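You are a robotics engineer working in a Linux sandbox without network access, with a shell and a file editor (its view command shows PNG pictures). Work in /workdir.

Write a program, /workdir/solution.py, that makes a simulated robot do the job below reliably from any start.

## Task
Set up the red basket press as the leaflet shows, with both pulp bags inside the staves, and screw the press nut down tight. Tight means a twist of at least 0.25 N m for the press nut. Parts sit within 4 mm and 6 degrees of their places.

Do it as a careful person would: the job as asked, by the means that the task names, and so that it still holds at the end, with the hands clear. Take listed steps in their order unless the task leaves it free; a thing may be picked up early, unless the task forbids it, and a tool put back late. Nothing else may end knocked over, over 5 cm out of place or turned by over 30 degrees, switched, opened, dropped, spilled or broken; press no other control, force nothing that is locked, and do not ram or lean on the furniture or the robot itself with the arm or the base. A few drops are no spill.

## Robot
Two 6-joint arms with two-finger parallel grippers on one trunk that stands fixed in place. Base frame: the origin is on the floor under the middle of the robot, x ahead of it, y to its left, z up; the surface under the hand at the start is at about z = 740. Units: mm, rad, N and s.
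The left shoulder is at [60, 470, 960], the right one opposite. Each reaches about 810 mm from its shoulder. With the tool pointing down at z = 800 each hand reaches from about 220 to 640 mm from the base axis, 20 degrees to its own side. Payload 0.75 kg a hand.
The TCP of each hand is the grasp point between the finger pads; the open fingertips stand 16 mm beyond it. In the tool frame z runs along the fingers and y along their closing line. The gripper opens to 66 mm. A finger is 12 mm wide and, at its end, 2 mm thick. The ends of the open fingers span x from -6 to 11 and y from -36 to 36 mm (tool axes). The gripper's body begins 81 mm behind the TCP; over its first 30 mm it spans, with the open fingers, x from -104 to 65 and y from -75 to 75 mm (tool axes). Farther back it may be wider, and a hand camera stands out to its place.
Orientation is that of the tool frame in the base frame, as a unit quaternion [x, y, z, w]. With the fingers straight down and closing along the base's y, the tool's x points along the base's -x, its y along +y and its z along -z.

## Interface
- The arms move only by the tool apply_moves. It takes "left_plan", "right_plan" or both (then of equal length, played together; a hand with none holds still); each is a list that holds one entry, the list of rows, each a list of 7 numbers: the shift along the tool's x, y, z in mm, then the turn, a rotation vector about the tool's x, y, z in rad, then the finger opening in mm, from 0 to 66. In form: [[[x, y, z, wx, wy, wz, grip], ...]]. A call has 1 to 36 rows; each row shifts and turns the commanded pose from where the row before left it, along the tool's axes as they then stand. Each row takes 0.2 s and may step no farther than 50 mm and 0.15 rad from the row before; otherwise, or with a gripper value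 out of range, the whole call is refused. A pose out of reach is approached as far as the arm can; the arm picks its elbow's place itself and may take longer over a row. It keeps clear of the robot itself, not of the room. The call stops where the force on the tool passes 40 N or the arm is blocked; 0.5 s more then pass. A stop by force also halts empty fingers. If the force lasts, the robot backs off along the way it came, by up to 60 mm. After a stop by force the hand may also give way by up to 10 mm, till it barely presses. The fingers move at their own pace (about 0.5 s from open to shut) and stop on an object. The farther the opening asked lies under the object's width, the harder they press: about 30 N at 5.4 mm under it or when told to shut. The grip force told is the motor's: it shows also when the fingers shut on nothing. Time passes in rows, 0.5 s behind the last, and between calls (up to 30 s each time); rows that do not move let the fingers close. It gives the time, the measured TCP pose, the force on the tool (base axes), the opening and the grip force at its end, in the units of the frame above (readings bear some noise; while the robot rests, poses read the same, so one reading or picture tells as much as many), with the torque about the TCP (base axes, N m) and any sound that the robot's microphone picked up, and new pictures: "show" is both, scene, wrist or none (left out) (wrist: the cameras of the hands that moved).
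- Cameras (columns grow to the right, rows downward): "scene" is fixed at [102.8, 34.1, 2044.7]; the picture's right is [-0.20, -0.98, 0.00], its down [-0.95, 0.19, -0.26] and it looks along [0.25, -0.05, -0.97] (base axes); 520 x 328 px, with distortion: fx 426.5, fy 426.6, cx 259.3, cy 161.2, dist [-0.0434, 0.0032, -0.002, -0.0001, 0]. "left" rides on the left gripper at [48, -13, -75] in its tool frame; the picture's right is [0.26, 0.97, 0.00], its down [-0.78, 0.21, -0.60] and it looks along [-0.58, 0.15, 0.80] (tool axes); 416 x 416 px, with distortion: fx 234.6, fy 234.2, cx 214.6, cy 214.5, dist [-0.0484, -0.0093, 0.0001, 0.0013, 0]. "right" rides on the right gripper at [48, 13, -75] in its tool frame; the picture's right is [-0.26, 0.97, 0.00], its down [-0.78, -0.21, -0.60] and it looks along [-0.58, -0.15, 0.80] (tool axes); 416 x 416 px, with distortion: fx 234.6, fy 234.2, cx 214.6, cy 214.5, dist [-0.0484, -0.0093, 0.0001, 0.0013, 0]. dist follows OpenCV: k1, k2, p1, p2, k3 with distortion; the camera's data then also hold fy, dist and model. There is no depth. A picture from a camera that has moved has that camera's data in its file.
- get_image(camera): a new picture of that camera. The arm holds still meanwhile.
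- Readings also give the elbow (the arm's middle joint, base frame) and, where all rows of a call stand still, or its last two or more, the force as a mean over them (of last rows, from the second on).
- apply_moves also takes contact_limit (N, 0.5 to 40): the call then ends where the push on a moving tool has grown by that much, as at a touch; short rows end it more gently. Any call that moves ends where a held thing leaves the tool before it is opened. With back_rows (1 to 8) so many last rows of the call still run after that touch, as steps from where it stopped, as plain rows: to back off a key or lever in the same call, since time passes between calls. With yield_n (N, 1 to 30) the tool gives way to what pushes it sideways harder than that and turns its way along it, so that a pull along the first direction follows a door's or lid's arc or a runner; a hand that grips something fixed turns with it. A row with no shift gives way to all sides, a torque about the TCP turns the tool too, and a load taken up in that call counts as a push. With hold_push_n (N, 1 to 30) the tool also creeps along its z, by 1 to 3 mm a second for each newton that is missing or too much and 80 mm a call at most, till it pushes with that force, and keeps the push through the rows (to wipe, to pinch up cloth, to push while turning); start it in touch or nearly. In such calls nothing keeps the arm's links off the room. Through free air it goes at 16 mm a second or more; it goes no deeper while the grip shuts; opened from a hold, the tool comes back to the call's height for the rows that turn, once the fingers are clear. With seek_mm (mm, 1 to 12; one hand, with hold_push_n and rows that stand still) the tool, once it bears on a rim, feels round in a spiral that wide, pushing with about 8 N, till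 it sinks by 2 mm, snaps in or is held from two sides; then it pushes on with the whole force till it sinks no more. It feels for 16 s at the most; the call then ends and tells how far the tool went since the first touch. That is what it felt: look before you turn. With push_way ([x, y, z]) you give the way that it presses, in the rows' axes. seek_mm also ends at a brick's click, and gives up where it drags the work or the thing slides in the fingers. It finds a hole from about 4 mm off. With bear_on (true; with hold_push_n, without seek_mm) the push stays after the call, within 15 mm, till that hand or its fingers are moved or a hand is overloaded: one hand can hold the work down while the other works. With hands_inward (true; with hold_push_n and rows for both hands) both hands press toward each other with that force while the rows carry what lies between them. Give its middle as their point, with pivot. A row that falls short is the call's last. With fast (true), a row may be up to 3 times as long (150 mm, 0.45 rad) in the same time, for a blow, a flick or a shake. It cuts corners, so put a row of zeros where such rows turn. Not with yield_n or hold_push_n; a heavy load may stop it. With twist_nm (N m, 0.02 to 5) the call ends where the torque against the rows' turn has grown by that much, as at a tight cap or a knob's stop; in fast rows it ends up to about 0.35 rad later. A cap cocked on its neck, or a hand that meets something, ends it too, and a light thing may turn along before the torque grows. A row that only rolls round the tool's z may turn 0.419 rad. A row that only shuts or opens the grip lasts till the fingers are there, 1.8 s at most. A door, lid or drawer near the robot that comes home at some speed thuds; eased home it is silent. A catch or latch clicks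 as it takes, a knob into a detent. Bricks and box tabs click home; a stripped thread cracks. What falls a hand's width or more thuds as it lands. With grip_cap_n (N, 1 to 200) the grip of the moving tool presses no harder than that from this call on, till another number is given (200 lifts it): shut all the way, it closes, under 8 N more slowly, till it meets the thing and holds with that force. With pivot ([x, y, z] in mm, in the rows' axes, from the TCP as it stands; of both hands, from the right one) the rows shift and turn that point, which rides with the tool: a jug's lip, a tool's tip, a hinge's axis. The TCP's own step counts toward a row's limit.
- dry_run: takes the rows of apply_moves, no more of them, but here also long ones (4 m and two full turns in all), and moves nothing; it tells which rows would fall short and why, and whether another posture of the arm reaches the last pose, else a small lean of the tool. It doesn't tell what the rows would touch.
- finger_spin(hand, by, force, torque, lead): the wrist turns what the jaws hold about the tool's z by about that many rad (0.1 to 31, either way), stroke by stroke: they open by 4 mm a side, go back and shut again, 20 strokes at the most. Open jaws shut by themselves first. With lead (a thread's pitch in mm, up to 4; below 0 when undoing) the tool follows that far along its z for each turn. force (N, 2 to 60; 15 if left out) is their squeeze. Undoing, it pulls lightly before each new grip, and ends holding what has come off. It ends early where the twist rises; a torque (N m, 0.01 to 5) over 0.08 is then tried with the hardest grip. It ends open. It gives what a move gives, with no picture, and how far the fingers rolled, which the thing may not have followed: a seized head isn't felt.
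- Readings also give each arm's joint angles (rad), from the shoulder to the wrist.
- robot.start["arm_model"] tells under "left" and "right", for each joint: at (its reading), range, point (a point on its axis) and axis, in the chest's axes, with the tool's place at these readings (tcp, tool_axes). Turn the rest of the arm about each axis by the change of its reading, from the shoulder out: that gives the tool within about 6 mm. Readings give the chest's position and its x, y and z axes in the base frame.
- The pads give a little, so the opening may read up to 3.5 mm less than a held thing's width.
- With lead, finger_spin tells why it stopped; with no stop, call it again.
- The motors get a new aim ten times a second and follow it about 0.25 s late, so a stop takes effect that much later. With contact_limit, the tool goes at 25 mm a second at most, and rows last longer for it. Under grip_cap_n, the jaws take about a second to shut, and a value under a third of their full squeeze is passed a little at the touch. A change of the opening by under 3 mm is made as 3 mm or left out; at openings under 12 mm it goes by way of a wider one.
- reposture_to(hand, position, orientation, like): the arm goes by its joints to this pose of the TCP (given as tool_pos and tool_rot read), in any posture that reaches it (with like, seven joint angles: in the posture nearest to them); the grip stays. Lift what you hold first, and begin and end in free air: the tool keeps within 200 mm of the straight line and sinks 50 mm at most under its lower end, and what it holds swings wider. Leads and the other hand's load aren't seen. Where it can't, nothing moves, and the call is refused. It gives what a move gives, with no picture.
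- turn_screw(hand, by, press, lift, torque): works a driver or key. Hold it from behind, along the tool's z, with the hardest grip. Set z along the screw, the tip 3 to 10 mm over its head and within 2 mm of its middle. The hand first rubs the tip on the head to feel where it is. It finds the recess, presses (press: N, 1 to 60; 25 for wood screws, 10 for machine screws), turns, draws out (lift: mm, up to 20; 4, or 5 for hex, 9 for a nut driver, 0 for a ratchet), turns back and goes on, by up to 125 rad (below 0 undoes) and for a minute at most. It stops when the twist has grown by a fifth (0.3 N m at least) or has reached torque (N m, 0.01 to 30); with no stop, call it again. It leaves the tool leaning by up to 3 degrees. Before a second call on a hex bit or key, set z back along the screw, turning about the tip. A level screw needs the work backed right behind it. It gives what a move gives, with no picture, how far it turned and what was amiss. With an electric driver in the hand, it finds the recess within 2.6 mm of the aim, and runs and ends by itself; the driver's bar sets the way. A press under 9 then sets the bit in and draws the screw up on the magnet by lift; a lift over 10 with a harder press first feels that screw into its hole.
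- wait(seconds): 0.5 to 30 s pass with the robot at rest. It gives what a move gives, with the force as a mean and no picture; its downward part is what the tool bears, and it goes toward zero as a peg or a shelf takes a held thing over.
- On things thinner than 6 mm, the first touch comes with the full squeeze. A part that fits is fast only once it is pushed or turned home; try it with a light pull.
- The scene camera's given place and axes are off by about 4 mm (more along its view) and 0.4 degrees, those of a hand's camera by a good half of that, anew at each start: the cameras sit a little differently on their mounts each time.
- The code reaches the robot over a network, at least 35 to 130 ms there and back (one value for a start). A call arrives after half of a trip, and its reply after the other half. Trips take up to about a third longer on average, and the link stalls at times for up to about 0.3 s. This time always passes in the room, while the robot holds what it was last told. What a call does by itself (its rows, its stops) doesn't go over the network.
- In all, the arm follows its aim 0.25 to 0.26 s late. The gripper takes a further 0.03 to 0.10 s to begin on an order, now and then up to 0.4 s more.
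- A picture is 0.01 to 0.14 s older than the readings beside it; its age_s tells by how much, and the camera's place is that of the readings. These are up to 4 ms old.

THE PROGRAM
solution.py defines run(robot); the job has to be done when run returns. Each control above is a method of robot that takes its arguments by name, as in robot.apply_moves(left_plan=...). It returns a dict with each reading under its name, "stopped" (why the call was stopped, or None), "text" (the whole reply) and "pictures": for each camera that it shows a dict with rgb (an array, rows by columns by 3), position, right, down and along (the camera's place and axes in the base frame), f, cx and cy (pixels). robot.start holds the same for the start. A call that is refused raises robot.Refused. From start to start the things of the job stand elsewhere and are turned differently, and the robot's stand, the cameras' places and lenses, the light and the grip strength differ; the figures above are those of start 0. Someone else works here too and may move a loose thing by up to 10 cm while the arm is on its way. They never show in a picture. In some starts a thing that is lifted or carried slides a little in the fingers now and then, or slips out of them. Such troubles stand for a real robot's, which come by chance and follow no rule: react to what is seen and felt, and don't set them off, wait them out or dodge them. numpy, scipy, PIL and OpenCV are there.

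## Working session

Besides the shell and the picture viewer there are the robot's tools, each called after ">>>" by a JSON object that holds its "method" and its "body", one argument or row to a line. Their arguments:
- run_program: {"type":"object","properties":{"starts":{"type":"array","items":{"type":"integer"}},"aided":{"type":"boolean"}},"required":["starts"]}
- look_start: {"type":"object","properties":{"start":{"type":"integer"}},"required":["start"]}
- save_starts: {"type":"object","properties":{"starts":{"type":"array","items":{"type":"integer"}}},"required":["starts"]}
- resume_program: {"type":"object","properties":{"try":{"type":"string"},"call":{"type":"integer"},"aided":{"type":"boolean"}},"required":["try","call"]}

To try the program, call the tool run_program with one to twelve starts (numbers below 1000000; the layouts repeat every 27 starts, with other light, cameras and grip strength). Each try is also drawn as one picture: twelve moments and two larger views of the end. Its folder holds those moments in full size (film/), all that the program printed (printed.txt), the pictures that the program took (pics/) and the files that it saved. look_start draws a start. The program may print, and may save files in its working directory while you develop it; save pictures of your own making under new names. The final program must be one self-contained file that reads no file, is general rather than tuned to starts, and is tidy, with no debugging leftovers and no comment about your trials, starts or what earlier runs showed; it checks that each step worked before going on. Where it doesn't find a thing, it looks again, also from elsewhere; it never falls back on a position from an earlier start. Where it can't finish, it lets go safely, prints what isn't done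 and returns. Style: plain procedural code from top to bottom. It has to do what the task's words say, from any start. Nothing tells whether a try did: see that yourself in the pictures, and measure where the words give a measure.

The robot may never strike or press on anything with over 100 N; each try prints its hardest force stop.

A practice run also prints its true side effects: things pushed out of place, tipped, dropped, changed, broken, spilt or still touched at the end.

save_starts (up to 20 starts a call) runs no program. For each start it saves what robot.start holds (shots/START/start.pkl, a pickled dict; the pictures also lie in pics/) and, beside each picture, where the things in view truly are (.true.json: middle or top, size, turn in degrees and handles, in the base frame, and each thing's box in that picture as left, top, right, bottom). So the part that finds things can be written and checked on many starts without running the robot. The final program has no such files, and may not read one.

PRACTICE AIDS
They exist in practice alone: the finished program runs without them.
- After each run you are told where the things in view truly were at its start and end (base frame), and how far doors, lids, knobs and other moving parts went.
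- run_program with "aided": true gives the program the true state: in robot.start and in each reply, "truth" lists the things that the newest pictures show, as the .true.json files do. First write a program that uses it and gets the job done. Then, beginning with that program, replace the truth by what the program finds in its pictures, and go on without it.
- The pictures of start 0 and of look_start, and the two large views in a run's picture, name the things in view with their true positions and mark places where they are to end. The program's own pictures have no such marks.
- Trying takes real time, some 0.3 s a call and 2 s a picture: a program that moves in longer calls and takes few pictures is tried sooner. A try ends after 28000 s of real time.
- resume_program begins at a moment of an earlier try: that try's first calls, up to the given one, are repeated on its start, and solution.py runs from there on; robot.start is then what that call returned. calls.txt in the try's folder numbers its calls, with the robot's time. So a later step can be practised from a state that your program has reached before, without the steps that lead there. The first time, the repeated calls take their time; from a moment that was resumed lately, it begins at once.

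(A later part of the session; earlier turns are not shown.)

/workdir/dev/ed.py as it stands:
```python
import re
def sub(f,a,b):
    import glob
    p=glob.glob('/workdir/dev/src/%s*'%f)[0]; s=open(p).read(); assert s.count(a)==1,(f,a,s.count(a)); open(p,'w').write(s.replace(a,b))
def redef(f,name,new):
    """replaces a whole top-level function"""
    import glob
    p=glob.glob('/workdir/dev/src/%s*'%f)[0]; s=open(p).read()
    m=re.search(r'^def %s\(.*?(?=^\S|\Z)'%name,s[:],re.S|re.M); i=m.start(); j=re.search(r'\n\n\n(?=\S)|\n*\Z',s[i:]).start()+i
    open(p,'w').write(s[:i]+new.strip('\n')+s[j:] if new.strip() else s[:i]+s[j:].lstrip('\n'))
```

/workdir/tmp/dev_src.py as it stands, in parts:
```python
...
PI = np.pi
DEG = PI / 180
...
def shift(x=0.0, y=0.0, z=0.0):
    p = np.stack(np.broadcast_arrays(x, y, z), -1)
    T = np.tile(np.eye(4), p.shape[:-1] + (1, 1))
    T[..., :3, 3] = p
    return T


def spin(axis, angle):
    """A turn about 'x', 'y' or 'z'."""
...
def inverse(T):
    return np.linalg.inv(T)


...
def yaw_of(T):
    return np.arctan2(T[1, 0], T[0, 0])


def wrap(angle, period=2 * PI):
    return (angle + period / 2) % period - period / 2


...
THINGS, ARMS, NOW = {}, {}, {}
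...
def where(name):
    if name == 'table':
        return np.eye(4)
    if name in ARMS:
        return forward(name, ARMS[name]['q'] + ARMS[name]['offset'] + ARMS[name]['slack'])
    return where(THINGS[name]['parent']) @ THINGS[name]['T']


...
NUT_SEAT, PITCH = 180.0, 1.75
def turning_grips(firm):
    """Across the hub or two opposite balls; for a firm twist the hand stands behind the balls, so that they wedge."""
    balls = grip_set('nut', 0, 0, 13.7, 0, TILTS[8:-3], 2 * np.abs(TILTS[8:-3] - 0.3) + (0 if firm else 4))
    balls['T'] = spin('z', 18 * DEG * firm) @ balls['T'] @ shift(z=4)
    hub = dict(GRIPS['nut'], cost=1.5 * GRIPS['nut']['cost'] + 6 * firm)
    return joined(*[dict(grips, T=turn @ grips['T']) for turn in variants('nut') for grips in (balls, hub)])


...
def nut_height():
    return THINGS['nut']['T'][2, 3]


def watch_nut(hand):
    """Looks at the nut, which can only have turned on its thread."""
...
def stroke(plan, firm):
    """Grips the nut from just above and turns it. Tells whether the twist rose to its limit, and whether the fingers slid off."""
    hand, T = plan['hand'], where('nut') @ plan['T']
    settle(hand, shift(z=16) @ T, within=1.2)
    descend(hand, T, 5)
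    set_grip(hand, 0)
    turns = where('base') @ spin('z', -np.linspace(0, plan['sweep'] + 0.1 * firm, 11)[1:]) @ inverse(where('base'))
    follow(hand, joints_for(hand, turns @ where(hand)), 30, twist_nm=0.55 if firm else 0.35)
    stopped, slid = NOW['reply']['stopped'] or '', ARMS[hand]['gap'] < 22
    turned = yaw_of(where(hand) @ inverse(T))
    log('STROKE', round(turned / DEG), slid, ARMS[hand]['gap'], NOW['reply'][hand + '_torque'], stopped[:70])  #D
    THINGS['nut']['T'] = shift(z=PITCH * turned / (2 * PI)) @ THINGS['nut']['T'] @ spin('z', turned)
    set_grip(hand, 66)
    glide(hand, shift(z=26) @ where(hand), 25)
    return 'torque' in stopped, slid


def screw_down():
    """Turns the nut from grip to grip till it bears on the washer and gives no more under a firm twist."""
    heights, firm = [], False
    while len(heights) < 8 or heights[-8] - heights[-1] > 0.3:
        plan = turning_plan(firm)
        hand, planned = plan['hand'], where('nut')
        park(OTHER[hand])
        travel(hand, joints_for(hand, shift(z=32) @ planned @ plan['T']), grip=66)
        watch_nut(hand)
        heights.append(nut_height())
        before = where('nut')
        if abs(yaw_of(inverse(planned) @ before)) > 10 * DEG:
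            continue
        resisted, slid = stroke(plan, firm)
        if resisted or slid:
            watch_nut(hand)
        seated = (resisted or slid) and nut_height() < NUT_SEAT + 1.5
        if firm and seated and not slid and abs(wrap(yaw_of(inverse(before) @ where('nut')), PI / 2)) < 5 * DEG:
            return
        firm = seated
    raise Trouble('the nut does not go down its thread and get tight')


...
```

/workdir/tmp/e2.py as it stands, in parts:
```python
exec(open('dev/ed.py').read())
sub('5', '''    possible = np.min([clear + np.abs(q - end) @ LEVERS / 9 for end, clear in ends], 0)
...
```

```bash
cd /workdir && cat > tmp/e3.py <<'EOF'
exec(open('dev/ed.py').read())
sub('8', "spin('z', 18 * DEG * firm)", "spin('z', 15 * DEG * firm)")
sub('8', '''    """Grips the nut from just above and turns it. Tells whether the twist rose to its limit, and whether the fingers slid off."""''',
 '''    """Grips the nut from just above and turns it. Tells whether it had the full twist, which is so if the twist rose to
    its limit or the balls were wedged right through, and whether the fingers slid off."""''')
sub('8', '''    THINGS['nut']['T'] = shift(z=PITCH''', '''    wedged = firm and turned < -14 * DEG and ARMS[hand]['gap'] > 50
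    THINGS['nut']['T'] = shift(z=PITCH''')
sub('8', "    return 'torque' in stopped, slid", "    return 'torque' in stopped or wedged, slid")
sub('8', '''        resisted, slid = stroke(plan, firm)
        if resisted or slid:
            watch_nut(hand)
        seated = (resisted or slid) and nut_height() < NUT_SEAT + 1.5
        if firm and seated and not slid and abs(wrap(yaw_of(inverse(before) @ where('nut')), PI / 2)) < 5 * DEG:
            return
        firm = seated
''', '''        twisted, slid = stroke(plan, firm)
        if firm or twisted or slid:
            watch_nut(hand)
            seated, gave = nut_height() < NUT_SEAT + 1.5, abs(wrap(yaw_of(inverse(before) @ where('nut')), PI / 2))
            if firm and seated and twisted and not slid and gave < 5 * DEG:
                return
            firm = seated and not (firm and gave > 15 * DEG)
''')
EOF
python tmp/e3.py; awk '/STEP the nut/,0' runs/045_start114/log.txt | grep -v "fit \S* \(base\|rack\|hoop\|plate\)" | cut -c1-170 | head -90
```

```text
STEP the nut
PLAN #633 nut right pick cost 1.4 t30 z22 w27
  travel right 2 [ 0.07  0.5   1.92  0.34  1.09 -2.56]
   move#634 right 19 lag [ -5.1  14.2  -0.2 -29.6  11.1  14.7] at [ 384.4 -375.4  797.3] F [-0.3  1.1  0.4] gap 41.6  
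  picture #635 ['right']
   fit right nut n=236 sh=0.52 m=0.75 s=1.8 [ 0.48  0.56  0.68 -0.02  0.05  0.26] sw 0.09 
   move#636 right 7 lag [ 8.4 12.5 -1.3 -6.9 -0.6  7.4] at [ 380.5 -380.6  788.2] F [1.1 0.3 1.6] gap 41.6  
   settle right 0 [2.67 0.19 0.47]
   move#637 right 7 lag [ 5.6 10.3 -0.  -2.5 -1.3  6.8] at [ 382.7 -380.2  788. ] F [-0.3 -0.4  0.2] gap 41.6  
   settle right 1 [ 0.46 -0.19  0.68]
  picture #638 ['right']
   fit right nut n=240 sh=0.50 m=0.74 s=0.8 [ 0.01 -0.01  0.23 -0.    0.03 -0.03] sw 0.08 
   move#639 right 4 lag [ 3.9  9.9 -0.4  1.2 -3.2  6. ] at [ 382.3 -380.3  770.6] F [-0.4 -0.9  0.3] gap 41.6  
   move#640 right 2 lag [ 4.7  8.9  0.  -1.5 -4.   6.7] at [ 382.3 -380.1  770.5] F [ 0.9 -0.7  5.5] gap 27.5 {'grip_cap_n': 200} 
  shut right nut 27.5 27.86089706308983 [ 0.48 -0.65 -0.46  0.01  0.    0.  ] 30.2
   move#641 right 6 lag [  2.6 -18.3  -0.2  -7.3   3.   22.4] at [ 377.6 -379.3  793.1] F [ 1.8 -0.1 -3.1] gap 27.3  
  picture #642 ['right']
   fit right nut n=223 sh=0.42 m=0.78 s=0.7 [-0.74 -0.45  0.17 -0.64  0.58  0.27] sw 0.10 
   fit right nut n=220 sh=0.41 m=0.78 s=0.4 [-0.72 -0.47  0.16 -0.67  0.57  0.2 ] sw 0.09 
PLAN #642 nut right held cost 0.0 t31 z22 w27
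  travel right 2 [ 0.72  0.64  0.99  0.12  0.98 -0.42]
   move#643 right 19 lag [ -0.5  -2.7  -7.5  23.4 -10.3 -12.9] at [514.5 -46.  965. ] F [-4.3 -3.4 -1.4] gap 27.1  
  picture #644 ['right']
   fit right nut n=202 sh=0.38 m=0.62 s=24.0 [ 1.14  0.56 -1.67  0.07 -1.77  2.91] sw -0.05 
   fit right nut n=203 sh=0.39 m=0.56 s=1.7 [ 1.45  1.36 -2.2   1.05 -1.54  0.71] sw 0.07 NO
   move#645 right 7 lag [ 3.5 -5.7 11.   3.7 -4.2 -9. ] at [515.2 -45.3 962.5] F [ 0.3 -2.2  3.6] gap 27.3  
   settle right 0 [ 0.27  0.42 11.  ]
   move#646 right 7 lag [  4.1 -16.4  10.1   1.9  -0.7  -8.3] at [515.5 -45.  962.9] F [1.7 0.5 4.1] gap 27.1  
   settle right 0 [-0.23 -0.13  6.62]
   move#647 right 7 lag [  7.2 -15.7  -2.7  -5.5   3.5   2.4] at [514.2 -46.9 965.6] F [3.8 2.5 0.5] gap 26.9  
   settle right 1 [0.97 1.75 3.94]
  picture #648 ['right']
   fit right nut n=196 sh=0.38 m=0.56 s=18.5 [ 0.17  0.11 -2.06 -0.26 -0.17  1.81] sw -0.19 NO
==  sighted [-0.9 -1.8 14.1 -0.1  0.4  0.2] sd [0.37 0.32 0.37 0.4  0.4  0.48]
   move#649 left 22 lag [-13.1   0.7 -13.4 -19.1  -0.5   8.1] at [537.4  35.5 988.8] F [-5.7  2.3 -0.4] gap 16.8  
  picture #650 ['left']
   fit left nut n=89 sh=0.32 m=0.39 s=1.6 [ 0.51  0.05  0.14  0.31 -0.49 -0.24] sw -0.23 NO
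==  sighted [-1.  -1.8 14.2  0.   0.3  0.2] sd [0.38 0.33 0.38 0.4  0.4  0.48]
   move#651 left 4 lag [ 8.9  2.8 -8.4 -6.3  8.8  1.2] at [515.4  37.9 964.5] F [-2.8  1.4  1. ] gap 16.8  
  picture #652 ['left']
   fit left nut n=72 sh=0.26 m=0.41 s=1.5 [ 0.45 -0.1  -0.54 -0.13 -0.44  0.34] sw -0.01 NO
   move#653 left 24 lag [-23.4  -4.9 -12.5  25.1  10.9 -35.4] at [ 289.1  509.3 1082.6] F [2.2 0.7 0.6] gap 16.8  
MISHAP #653 the nut has moved in the fingers
CHECKPOINT mishap 653
   move#654 right 2 lag [  7.6 -13.   -8.3  -7.8   8.5   4.1] at [514.1 -47.1 965.7] F [ 3.2  1.9 -1.8] gap 26.9  
   move#655 right 4 lag [  2.7 -22.9  -9.2  -3.   -0.7   0.8] at [513.4 -46.9 979.3] F [-1.9 -0.3 -2.8] gap 26.9  
PLAN #655 nut right held cost 0.0 t30 z23 w27
  travel right 1 [ 0.73  0.65  0.96  0.09  1.02 -0.35]
   move#656 right 1 lag [  5.5 -18.7  10.9  -5.8  -4.8  -0.6] at [515.4 -45.7 973.7] F [5.  3.9 0.4] gap 26.9  
  picture #657 ['right']
   fit right nut n=207 sh=0.40 m=0.55 s=11.9 [ 0.74  0.6  -2.52  0.29 -0.97  1.15] sw -0.09 NO
   fit right nut n=201 sh=0.40 m=0.75 s=46.5 [ 2.08  1.06 -3.6  -0.23 -1.63  5.08] sw 0.07 NO
   fit right nut n=197 sh=0.39 m=0.75 s=46.3 [ 2.09  1.06 -3.61 -0.25 -1.63  5.04] sw 0.08 NO
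   fit right nut n=198 sh=0.39 m=0.75 s=54.8 [ 5.61  4.24 -2.85  6.38 -9.43  4.8 ] sw 0.07 NO
   fit right nut n=198 sh=0.39 m=0.75 s=49.6 [-1.47 -2.24 -3.48 -6.94  6.13  5.16] sw 0.06 NO
   fit right nut n=186 sh=0.36 m=0.31 s=3.2 [ 3.88  3.58 -3.76  2.03 -2.19 -0.22] sw -0.10 NO
   fit right nut n=196 sh=0.38 m=0.32 s=4.4 [-0.94 -0.84  1.26 -1.85  1.45 -0.09] sw -0.17 NO
   fit right nut n=183 sh=0.34 m=0.29 s=1.7 [-0.04 -0.05  0.53  0.54 -1.38 -0.3 ] sw -0.05 NO
   fit right nut n=187 sh=0.38 m=0.30 s=0.9 [ 0.24  0.05 -0.68  0.47 -0.53  0.63] sw -0.58 NO
   fit right nut n=132 sh=0.26 m=0.27 s=1.4 [-1.03 -0.96 -1.17 -2.97  2.79 -0.12] sw 0.07 NO
   fit right nut n=183 sh=0.39 m=0.30 s=1.3 [ 0.23  0.06  0.67  1.16 -1.91 -0.62] sw -0.51 NO
   fit right nut n=124 sh=0.23 m=0.35 s=1.5 [ 1.38  1.02  1.5  -0.15 -0.3  -0.4 ] sw -0.29 NO
   fit right nut n=188 sh=0.41 m=0.30 s=12.6 [-7.3  -6.86 -0.52 -7.6   8.28  0.56] sw -0.42 NO
MISHAP #657 the nut is not in the hand as it was
CHECKPOINT mishap 657
   move#658 right 2 lag [  3.1 -11.3   5.9  -2.4  -0.9  -0.8] at [515.3 -45.9 973.5] F [ 4.3  3.3 -0.5] gap 26.9  
   move#659 right 3 lag [  3.8 -11.7  -6.3   0.5   2.9  10.4] at [516.4 -46.3 985.3] F [-0.5 -1.4 -2.6] gap 26.9  
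PLAN #659 nut right held cost 0.0 t30 z23 w27
  travel right 1 [ 0.73  0.65  0.96  0.1   1.02 -0.35]
   move#660 right 3 lag [  3.4 -16.4  10.   -1.8  -2.9   2.4] at [514.6 -44.6 974.9] F [ 4.1  3.1 -0.7] gap 26.9  
  picture #661 ['right']
   fit right nut n=203 sh=0.39 m=0.56 s=9.7 [ 0.49  0.51 -2.44  0.27 -0.67  0.78] sw -0.05 
   fit right nut n=200 sh=0.39 m=0.74 s=50.7 [ 2.1   1.08 -3.64 -0.22 -1.62  5.33] sw 0.10 NO
   move#662 right 7 lag [  4.    1.9  23.   -3.5 -11.4  -5.4] at [515.3 -44.2 973.9] F [1.  0.4 0.2] gap 26.9  
   settle right 0 [ 0.01 -1.45  2.03]
   move#663 right 7 lag [  3.5   2.5   4.    1.1   1.6 -13.6] at [514.4 -47.1 965.9] F [2.9 0.9 1. ] gap 26.9  
   settle right 0 [0.76 1.62 6.02]
   move#664 right 7 lag [  6.6  26.4  27.6   2.7 -26.2 -13. ] at [515.2 -47.6 993.5] F [ 0.6  0.2 -0.2] gap 0.0  STOP stopped in row 3 (right hand): the held thing left t
MISHAP #664 the right arm was stopped (stopped in row 3 (right hand): the held thing left the tool; the commanded pose is now the measured one)
CHECKPOINT mishap 664
   move#665 right 2 lag [-0.3  2.5 -5.6  0.9  6.9 -0.1] at [515.3 -47.6 993.5] F [ 0.3  0.2 -0.6] gap 0.0  
   move#666 right 2 lag [-0.2  1.5 -3.4  0.9  5.8 -0.1] at [515.5 -47.5 993.6] F [0.8 0.6 0.4] gap 14.1  
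   move#667 right 18 lag [ 22.3   6.5 -15.  -31.9  17.4  28.1] at [ 293.8 -487.8 1085.7] F [ 1.6 -0.4  1.3] gap 14.1  
  picture #668 ['scene']
   move#669 right 16 lag [  3.8   2.7 -20.9  18.1  -1.6 -22.6] at [377.1 -96.  922.4] F [-0.9 -0.6  0.1] gap 14.1  
  picture #670 ['right']
  find nut 0 None
  find nut 0 None
   move#671 right 17 lag [ 7.6 -6.4 -0.4 -9.3  1.4 11.5] at [ 294.2 -487.9 1086.6] F [1.6 0.2 1.2] gap 14.1  
  picture #672 ['scene']
```

```bash
cd /workdir && export OMP_NUM_THREADS=1 OPENBLAS_NUM_THREADS=1; python dev/ov.py 045_start114 -raw 1 -z nut -w 200 -s 2 -c 3 642 644 648 650 657 670 2>&1 | tail -3
```

```text
(no output)
```

View /workdir/tmp/m.png

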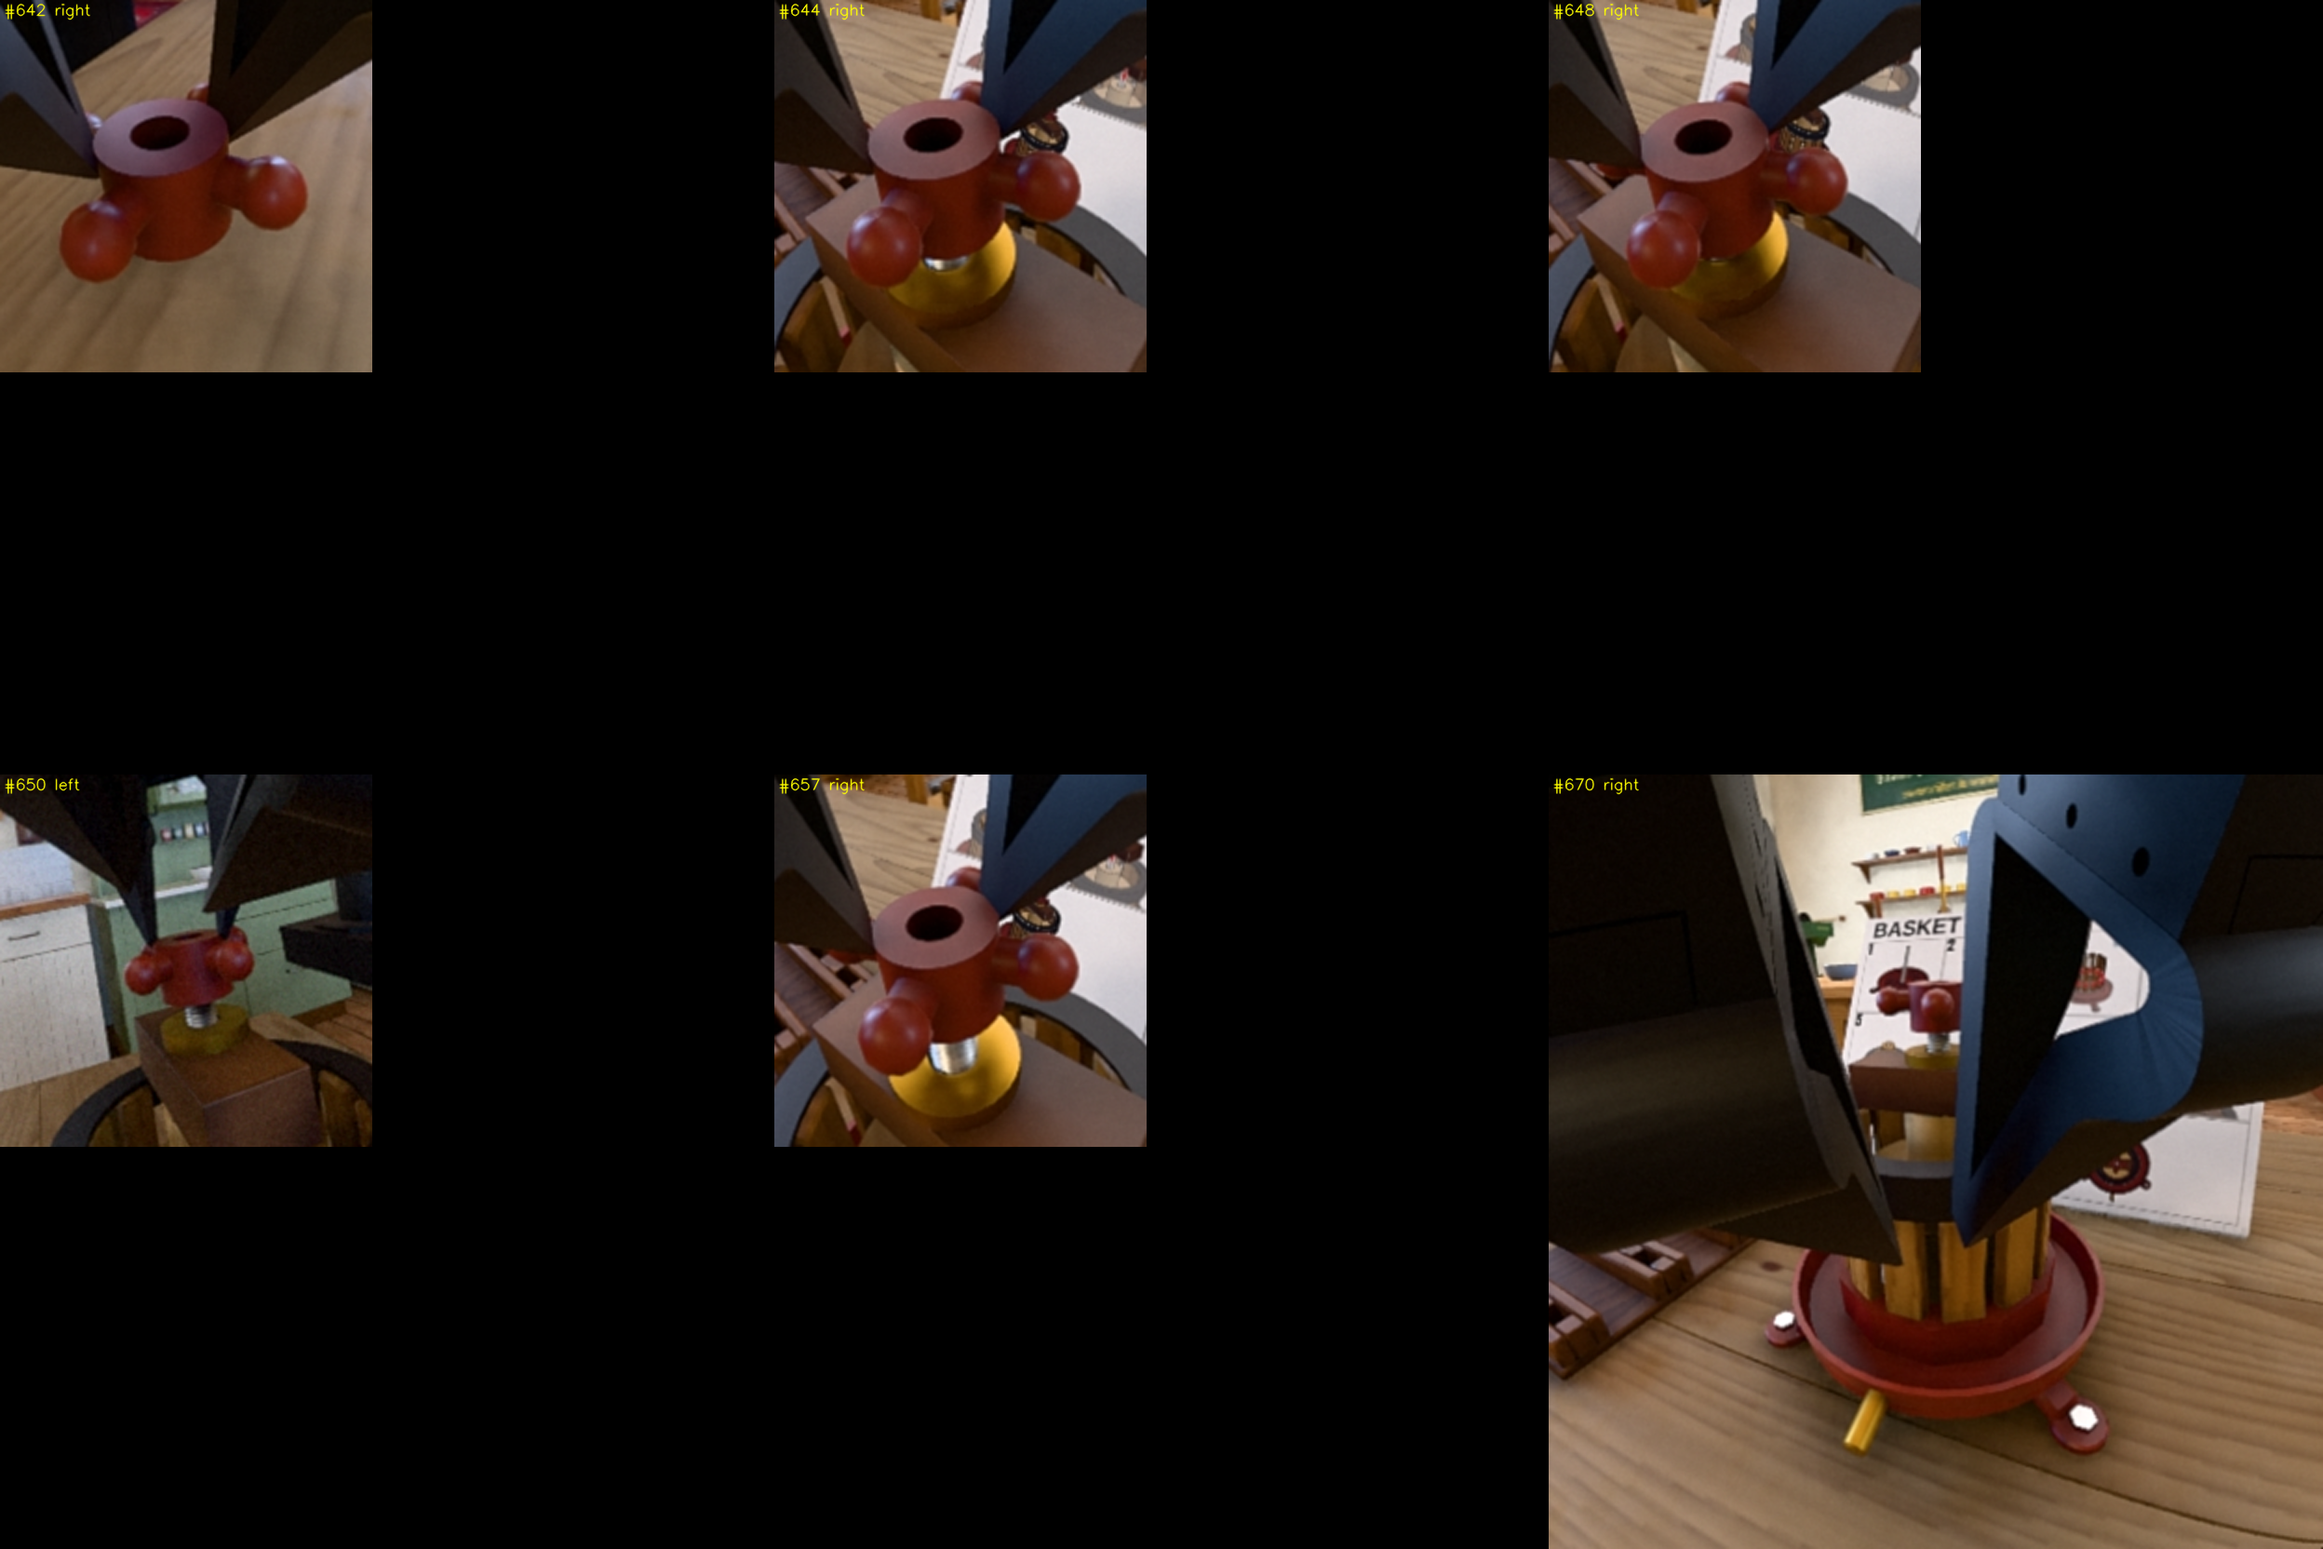

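```bash
cd /workdir && awk '/STEP the far/,0' runs/045_start118/log.txt | grep -v "fit \S* \(base\|rack\|hoop\|plate\)" | cut -c1-150 | grep -v "^  find bag.* 0 None\|^   settle\|picture\|CHECKPOINT" | awk '!/^   fit/ || c++<400' | sed -n '1,75p'
```

```text
STEP the far pulp bag
PLAN #28 bag 1 right pick cost 3.3 t25 z55 w34
  travel right 1 [ 0.8   0.83  1.06  0.32  1.59 -2.5 ]
   move#29 right 31 lag [ 8.9 -3.3 -6.3 23.2 -0.  -9.2] at [357.6 -91.3 836.4] F [-2.5 -3.2  0.9] gap 48.1  
   fit right bag 1 n=189 sh=0.52 m=0.76 s=6.7 [-0.18 -1.36 -1.   -0.53 -0.46 -1.28] sw -0.00 
   move#31 right 7 lag [ 4.  -2.   3.7 -6.   2.5 -2.9] at [352.7 -88.6 827.9] F [-0.8  0.3  1. ] gap 48.1  
   move#32 right 7 lag [ 3.6 -5.6  2.1 -4.4  2.  -4.2] at [354.1 -88.  834.3] F [-1.4 -1.9  0.5] gap 48.1  
   fit right bag 1 n=164 sh=0.44 m=0.76 s=2.2 [ 0.37 -0.08 -0.28 -0.2  -0.19  0.02] sw -0.10 
   move#34 right 6 lag [ 2.9 -7.3 12.5 -2.6 -5.8 -0.9] at [355.2 -86.3 805.2] F [0.8 0.5 0.5] gap 48.1  
   move#35 right 7 lag [ 2.1 -3.6 -0.2 -4.8  4.  -5.5] at [352.7 -87.7 802. ] F [-1.1 -1.1  0.5] gap 48.1  
   move#36 right 7 lag [ 4.  -5.9 10.8 -5.9 -6.9  2.6] at [355.5 -86.9 805.4] F [ 0.7 -0.3  0.9] gap 48.1  
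   move#37 right 2 lag [ 4.2 -3.2 -4.  -6.9  8.2  3.2] at [354.6 -87.7 802.6] F [1.  0.5 2.1] gap 36.8 {'grip_cap_n': 15} 
  shut right bag 1 36.8 34.094667493198116 [-0.3   0.25  2.37 -0.    0.    0.01] 12.6
   move#38 right 8 lag [  2.8 -34.6 -13.   -0.1   8.2   5.3] at [352.8 -89.6 831.9] F [ 1.  -0.1 -3.2] gap 36.8  
   fit right bag 1 n=212 sh=0.74 m=0.75 s=5.8 [ 0.34 -0.25  2.91  0.14 -0.79 -0.65] sw 0.41 
   fit right bag 1 n=213 sh=0.75 m=0.75 s=3.9 [ 0.28 -0.39  3.01  0.13 -0.74 -0.63] sw 0.38 
PLAN #39 bag 1 right held cost 0.0 t25 z55 w36
  travel right 4 [ 0.64  0.6   1.34  0.29  0.79 -0.53]
   move#40 right 31 lag [  1.3  14.5  12.5  -9.8 -19.1   5.8] at [495.3 -92.5 883.6] F [ 1.2 -0.7 -0.7] gap 36.8  
   fit right bag 1 n=214 sh=0.74 m=0.74 s=1.6 [ 0.01 -0.35  0.44  0.09  0.02 -0.05] sw 0.36 
   fit right bag 1 n=211 sh=0.74 m=0.74 s=0.9 [-0.01 -0.56  0.63  0.11  0.03 -0.06] sw -0.14 
   move#42 right 4 lag [  5.9 -14.1   1.8 -10.5   4.5  20.7] at [482.6 -84.1 871.4] F [ 3.3  2.2 -3.6] gap 36.8  
   move#43 right 7 lag [ 3.4 16.1  5.9 -0.   0.6 -6.8] at [482.6 -83.1 869.8] F [ 0.7 -0.1 -0.5] gap 36.8  
   move#44 right 7 lag [ 1.9 13.8  6.6  4.2  2.3 -7.4] at [482.9 -82.9 863.8] F [-0.7  0.5 -0.6] gap 36.8  
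   fit right bag 1 n=207 sh=0.73 m=0.74 s=1.2 [ 0.12  0.01 -0.02  0.03 -0.13 -0.01] sw 0.35 
==  sighted [-0.1  0.2 31.  -0.  -0.4  0.1] sd [0.29 0.45 0.38 0.21 0.25 0.22]
   move#46 right 7 lag [  2.1  14.1   7.1   4.4  -0.3 -10.6] at [482.7 -83.5 861.9] F [ 0.   0.  -0.6] gap 36.8  
==  poised [-0.2 -0.3 29.2 -0.1  0.1 -0.1] sd [0.33 0.48 0.41 0.21 0.25 0.22]
   move#47 right 4 lag [ 2.8 13.9 10.7  0.4 -3.9 -6.3] at [483.  -83.  854.7] F [-0.1  0.   0.1] gap 36.8  
==  pushed [-0.3  0.3 22.1 -0.   0.2 -0. ] sd [0.38 0.52 0.45 0.21 0.26 0.23]
   move#48 right 14 lag [  0.2  13.4   3.8  11.2   2.3 -14.6] at [482.2 -84.3 852.1] F [-0.1 -1.  -1.1] gap 36.8  
==  stirred [ 0.  -1.5 19.2 -0.3 -0.1 -0.1] sd [0.41 0.55 0.47 0.22 0.26 0.23]
   move#49 right 3 lag [  1.1  15.8   6.3   8.    3.3 -10.6] at [483.4 -83.6 850.9] F [ 0.6 -0.4 -0.4] gap 36.8  
==  pushed [ 0.7  0.  18.2  0.  -0.2 -0.1] sd [0.44 0.57 0.49 0.22 0.26 0.23]
   move#50 right 3 lag [  0.2  15.6   3.6  11.6   4.4 -16.9] at [482.7 -84.1 846.4] F [-0.5 -1.  -0.3] gap 36.8  
==  pushed [ 0.4 -0.8 13.5 -0.1 -0.1 -0.3] sd [0.46 0.59 0.51 0.22 0.26 0.23]
   move#51 right 5 lag [ -0.3  25.3  12.3   6.5   1.2 -17. ] at [484.7 -81.1 844.3] F [-1.4 -2.3  6.5] gap 36.8  
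==  down [ 0.7  3.9 11.8  0.8 -0.2 -0.3] sd [0.51 0.64 0.55 0.22 0.26 0.24]
   move#52 right 2 lag [ 2.8 17.3 10.2 -2.4  7.5 -4.2] at [485.1 -82.  839.7] F [1.4 0.6 2. ] gap 44.9  
   move#53 right 8 lag [ 0.6 -7.7 -7.6  6.7  4.  -8.9] at [485.8 -81.3 882.9] F [ 0.   0.5 -2.9] gap 44.7  
   fit right bag 1 n=138 sh=0.39 m=0.30 s=0.4 [-0.16  0.58 -0.01  0.31  0.47 -0.29] sw 0.02 NO
   move#55 right 6 lag [  0.9  16.6 -15.   -1.   10.   -6.7] at [ 468.5 -108.   887.3] F [-2.5 -1.6 -0.3] gap 44.7  
   fit right bag 1 n=131 sh=0.44 m=0.35 s=0.5 [0.67 0.23 0.   0.05 0.34 0.92] sw -0.03 NO
   move#57 left 19 lag [ -7.6  -3.6 -18.4  -4.8  -5.7   5.7] at [417.2  12.5 900. ] F [-2.7  3.2  0.9] gap 65.9  
   fit left bag 1 n=99 sh=0.51 m=0.36 s=0.9 [-0.33  0.53 -0.18 -0.28 -0.11  1.62] sw -0.08 NO
MISHAP #58 the bag 1 is not where it was let go
   move#59 right 4 lag [-6.4  9.5 -1.8  2.6  2.  -0.4] at [ 481.3 -117.4  873.6] F [-4.4 -1.7  0.4] gap 44.7  
   fit right bag 1 n=99 sh=0.42 m=0.50 s=9.5 [ 3.15 -4.93 -4.54  3.06  5.37  1.84] sw -0.10 NO
   move#61 left 4 lag [-3.5 -7.1  1.5 -5.2 -7.3 -5.2] at [436.6 -20.6 876. ] F [-1.2  1.8  0.5] gap 65.9  
   fit left bag 1 n=140 sh=0.49 m=0.32 s=2.7 [ 0.86  0.94  1.48 -3.64  2.76  1.85] sw -0.03 NO
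   move#63 left 22 lag [-14.7  -5.  -17.8  15.3  16.8 -14.8] at [ 303.5  507.8 1083.7] F [1.9 0.5 1.2] gap 65.9  
   move#64 right 17 lag [ 30.6   1.6  -5.7 -35.9  10.3  42.3] at [ 295.9 -507.8 1087.3] F [ 1.9 -0.4  1.6] gap 44.7  
   move#66 right 14 lag [  4.2  -1.5 -18.8  19.8  -1.4 -12.9] at [ 382.  -137.6  963.4] F [-1.7 -2.  -0.1] gap 44.7  
  find bag 1 0.1 (array([566., -88., 740.]), 175)
  find bag 1 0.11 (array([566., -88., 740.]), 175)
   move#68 right 14 lag [  3.6  -2.3  -8.5 -15.6   6.8  -4.6] at [ 295.9 -504.4 1085.4] F [ 2.3 -0.7  0.5] gap 44.7  
   move#70 right 7 lag [ 16.5   4.5 -33.7  -1.8  14.   10.7] at [ 408.5 -469.4 1028. ] F [-3.1 -0.1 -1.5] gap 44.7  
  find bag 1 0.13 (array([ 360., -536.,  740.]), 0)
  find bag 1 0.13 (array([ 360., -536.,  740.]), 0)
   move#72 right 9 lag [  3.4 -11.7  12.9  -2.3 -16.5   2. ] at [ 599.5 -377.5  955.8] F [-4.6 -1.1 -1.3] gap 44.7  
  find bag 1 0.05 (array([ 770., -595.,  740.]), 177)
  find bag 1 0.1 (array([ 601., -532.,  740.]), 146)
   move#74 right 12 lag [ -1.9 -21.7  -1.2  17.9  26.7 -15.4] at [ 294.3 -286.8  939.5] F [2.2 1.1 0.1] gap 44.7  
  find bag 1 0.14 (array([ 208., -167.,  740.]), 2)
  find bag 1 0.16 (array([ 216., -154.,  740.]), 0)
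   move#76 right 9 lag [-10.5   3.8 -22.5  -1.3   1.8  -9.1] at [ 511.  -234.7 1031.2] F [-3.2 -1.7 -1.5] gap 44.7  
  find bag 1 0.23 (array([ 742., -285.,  740.]), 95)
PLAN #77 bag 0 left pick cost 10.3 t0 z55 w35 -> spot [321. 100.]
   move#78 right 13 lag [ 11.9  -6.3   1.  -17.   11.2  23.7] at [ 298.6 -506.5 1087.9] F [1.7 0.  1. ] gap 44.7  
  travel left 1 [-1.08  0.63  1.37 -0.08  1.17  0.68]
   move#79 left 20 lag [ -5.   -6.1 -10.3  -0.   -1.4   8.4] at [277.2  25.1 833.1] F [-0.5  2.2  0.2] gap 48.9  
   fit left bag 0 n=177 sh=0.52 m=0.77 s=1.5 [ 2.29  0.89  0.61 -0.02 -0.02 -1.73] sw 0.25 
   move#81 left 7 lag [  5.  -10.1   8.1  -0.6  -3.2  -7.2] at [274.5  26.1 823.4] F [-1.1 -0.5  0.7] gap 48.9  
   move#82 left 7 lag [  5.6 -10.2  10.4  -0.7  -3.3  -6.4] at [276.3  22.2 835.7] F [-0.2 -0.6  0.3] gap 48.9  
   fit left bag 0 n=175 sh=0.51 m=0.81 s=1.6 [ 0.03  0.14  0.36 -0.04  0.04 -0.07] sw 0.29 
```

```bash
cd /workdir && grep -h "find base\|find leaflet" runs/045_*/log.txt | cut -c1-100 | paste - -; cat dev/src/4_search.py; export OMP_NUM_THREADS=1 OPENBLAS_NUM_THREADS=1; python dev/ov.py 045_start118 -raw 1 -s 1 -c 3 41 45 54 56 58 60 2>&1 | tail -3
```

```text
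  find leaflet 0.36 (array([ 672., -165.,  740.]), 0)	  find base 0.3 (array([473., -53., 740.]), 0)
  find leaflet 0.35 (array([ 660., -123.,  740.]), -3)	  find base 0.29 (array([461.,   3., 740.]), 0)
  find leaflet 0.35 (array([ 695., -162.,  740.]), 1)	  find base 0.32 (array([477., -48., 740.]), -1)
  find leaflet 0.32 (array([ 654., -185.,  740.]), 0)	  find base 0.31 (array([470., -39., 740.]), 0)
  find leaflet 0.38 (array([684., -51., 740.]), -1)	  find base 0.33 (array([522., -52., 740.]), 0)
  find leaflet 0.37 (array([ 671., -139.,  740.]), 2)	  find base 0.32 (array([486., -47., 740.]), 0)
  find leaflet 0.31 (array([643., -30., 740.]), -4)	  find base 0.33 (array([479.,   5., 740.]), 0)
  find leaflet 0.38 (array([651., -71., 740.]), 7)	  find base 0.26 (array([471., -51., 740.]), -30)
  find leaflet 0.37 (array([ 677., -236.,  740.]), -3)	  find base 0.31 (array([473., -91., 740.]), 0)
  find leaflet 0.38 (array([ 673., -221.,  740.]), 5)	  find base 0.33 (array([ 473., -149.,  740.]), 0)
  find leaflet 0.37 (array([ 677., -178.,  740.]), -2)	  find base 0.29 (array([ 516., -153.,  740.]), 0)
  find leaflet 0.37 (array([ 685., -299.,  740.]), 0)	  find base 0.31 (array([ 510., -142.,  740.]), 0)


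# ---------------------------------------------------------------- finding a part from scratch

WORKSPACE = (245, 790, -570, 450)
ON_TABLE = np.array([1, 1, 0.02, 2e-4, 2e-4, 0])
UPRIGHT = {'washer': shift(z=17)}
NOTHING = [np.zeros((0, 4, 3)), np.zeros((0, 3))]


def tones(rgb):
    """Brightness and two colour ratios, each scaled by how much it may vary on one material."""
    r, g, b = np.moveaxis(np.log(np.asarray(rgb, np.float32) + 12), -1, 0)
    return np.stack([g / 0.5, (r - g) / 0.16, (g - b) / 0.2], -1)


def balanced_tones(view):
    """The picture's tones, shifted so that the table has its usual ones."""
    if 'tones' not in view:
        x, y = combinations(np.arange(280, 700, 8.0), np.arange(-500, 500, 8.0))
        uv = pixels(view, apply(inverse(view['camera']), np.c_[x, y, np.full(len(x), TABLE)]))
        u, v = uv[in_picture(view, uv)].astype(int).T
        seen = tones(view['rgb'])
        table = seen[v, u]
        table = table[np.abs(table - tones(WOOD))[:, 1:].max(1) < 1.6]
        view['tones'] = seen + (tones(WOOD) - np.median(table, 0) if len(table) > 50 else 0)
    return view['tones']


def colour_share(view, shape, T, others):
    """How well the mesh, and the table round it, explain the colours of the picture (0 to 1)."""
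    eye = view['camera'][:3, 3]
    quads = apply(T, shape['quads'])
    area = norm(np.cross(quads[:, 2] - quads[:, 0], quads[:, 3] - quads[:, 1]), axis=1)
    area *= np.maximum((unit(eye - quads.mean(1)) * normals(quads)).sum(1), 0)
    points = np.einsum('nk,nkj->nj', RANDOM.dirichlet(np.ones(4), 200), quads[RANDOM.choice(len(quads), 200, p=area / area.sum())])
    low, high = quads.min((0, 1))[:2], quads.max((0, 1))[:2]
    points = np.r_[points, level((low + high) / 2 + circle(1, 40) * ((high - low) * 0.6 + 12), TABLE)]
    uv = pixels(view, apply(inverse(view['camera']), points))
    met, colour = cast(eye, unit(points - eye), np.r_[others[0], quads], np.r_[others[1], shape['colour']])
    ok = in_picture(view, uv) & (met > norm(points - eye, axis=1) - 1)
    u, v = np.rint(uv[ok]).astype(int).T
    alike = np.exp(-0.25 * ((balanced_tones(view)[v, u] - tones(colour[ok])) ** 2).sum(1))
    own, round_it = np.split(alike, [ok[:200].sum()])
    return (0.1 + own.mean()) * min(1, (round_it.sum() + 2) / (len(round_it) + 2) / 0.5) if len(own) > 10 else 0.0


def edge_maps(view):
    """For each of 12 directions, how much the picture has an edge across it there or close by."""
    if 'maps' not in view:
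        G = gradients(view, 0.9)[79:-79, 79:-79]
        maps = [norm(G[..., :3] * np.cos(a) + G[..., 3:] * np.sin(a), axis=2) for a in np.arange(12) * PI / 12]
        maps = [np.tanh(1.5 * np.maximum(m - 1.3 * maps[k - 6], 0)).astype(np.float32) for k, m in enumerate(maps)]
        view['maps'] = np.array([cv2.blur(cv2.dilate(m, np.ones((2, 2))), (2, 2), anchor=(0, 0)) for m in maps])
    return view['maps']


def covered(view, quads):
    """The pixels that these faces cover."""
    X = apply(inverse(view['camera']), quads)
    X = X[(X[..., 2].min(1) > 4) & ((normals(X) * X[:, 0]).sum(1) < 0)]
    mask = np.zeros(view['size'][::-1], np.uint8)
    for quad in np.clip(pixels(view, X), -3e3, 3e3).astype(np.int32):
        cv2.fillConvexPoly(mask, quad, 1)
    return mask


def likely_poses(view, name, rest, area, count):
    """Poses on the table at which the part's edges would lie best on those of the picture."""
    kind, (shape, members) = kind_of(name), shape_of(name)
    hidden = np.pad(cv2.dilate(covered(view, backdrop(view, members + ['stand'])[0]), np.ones((3, 3))), 1, constant_values=1)
    maps = np.where(hidden, np.float32(0.15), edge_maps(view))
    period = kind['period'] if rest[2, 2] > 0.9 else 2 * PI
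    yaws = {'base': [0], 'leaflet': [-0.26, 0.26], 'rack': [-0.52, 0, 0.52]}.get(name, np.arange(0, period or 0.1, PI / 6))
    middle = apply(rest, kind['middle']) * [1, 1, 0]
    centred = shift(*-middle) @ rest
    centre = [(area[0] + area[1]) / 2, (area[2] + area[3]) / 2, TABLE]
    step = np.clip(1.5 * min(norm(centre - view['camera'][:3, 3]), 1.3 * (view['camera'][2, 3] - TABLE)) / view['f'], 2, 5)
    turns = int(np.ceil(0.25 * kind['radius'] / step)) if period else 1
    xs, ys = [np.linspace(a, b, 2 * int(np.ceil((b - a) / step / 30)) + 1) for a, b in (area[:2], area[2:])]
    dx, dy, turn = combinations(*[np.arange(a[0] - a[1], a[1] - a[0], step) for a in (xs, ys)], ((np.arange(turns) + 0.5) / turns - 0.5) * PI / 6)
    moves = np.c_[dx, dy, 0 * dx, 0 * dx, 0 * dx, turn].T.astype(np.float32)
    found = []
    for x, y, yaw in zip(*combinations(xs[1::2], ys[1::2], yaws)):
        T = shift(x, y, TABLE)
        samples = edge_samples(view, shape, T @ spin('z', yaw) @ centred, NOTHING, 60 if kind['radius'] < 60 else 200, border=-60)
        if samples is None:
            continue
        motion = samples['motion'] @ adjoint(inverse(spin('z', yaw) @ centred))
        at = (samples['uv'][..., None].astype(np.float32) + 1.5 + motion.astype(np.float32) @ moves).astype(np.int32)
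        across = np.rint(np.arctan2(samples['across'][:, 1], samples['across'][:, 0]) * 12 / PI).astype(int) % 12
        score = samples['trust'] @ maps[across[:, None], np.clip(at[:, 1], 0, maps.shape[1] - 1), np.clip(at[:, 0], 0, maps.shape[2] - 1)]
        for _ in range(2):
            k = score.argmax()
            found.append((score[k] / samples['trust'].sum(), x + dx[k], y + dy[k], yaw + turn[k]))
            score[np.hypot(dx - dx[k], dy - dy[k]) < 25] = 0
    chosen = []
    for entry in sorted(found, reverse=True):
        if len(chosen) < count and sum(np.hypot(entry[1] - c[1], entry[2] - c[2]) < 25 for c in chosen) < 2:
            chosen.append(entry)
    return [shift(x, y, TABLE) @ spin('z', yaw) @ centred for _, x, y, yaw in chosen]


def table_spread(name, T, sd, turn):
    """The covariance of a part that can only slide and turn on the table."""
    about = inverse(T) @ shift(*apply(T, kind_of(name)['middle']))
    return spread(ON_TABLE * sd + [0, 0, 0, 0, 0, turn * (kind_of(name)['period'] > 0)], about)


def search(views, name, area=WORKSPACE, rests=None, count=8):
    """The place in the area that the pictures together favour for the part: (merit, pose), or (0, None)."""
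    shape, members = shape_of(name)
    others = [backdrop(view, members + ['stand']) for view in views]
    best = 0, None
    for first in views:
        for T in [T for rest in rests or [UPRIGHT.get(name, np.eye(4))] for T in likely_poses(first, name, rest, area, count)]:
            if clearance(apply(T, [kind_of(name)['middle']]), members + ['stand'])[0] < 2:
                continue
            merits, weights = [0], [0.25]
            for view, rest_of_scene in sorted(zip(views, others), key=lambda pair: pair[0] is not first):
                fit = fit_edges(view, shape, T, table_spread(name, T, 3.5, 0.06), rest_of_scene, False)
                if fit is not None:
                    fitted = T @ from_twist(fit['twist'])
                    merits.append((fit['match'] - 0.4) * colour_share(view, shape, fitted, rest_of_scene) ** 0.5)
                    weights.append(np.sqrt(min(fit['count'], 120) / 60) * min(1, fit['share'] / 0.4))
                    T = fitted if view is first else T
                    trace_search(view, name, fitted, fit, merits[-1])  #D
                if view is first and merits[-1] < 0.07:
                    break
            if np.average(merits, weights=weights) > best[0]:
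                best = np.average(merits, weights=weights), T
    return best
```

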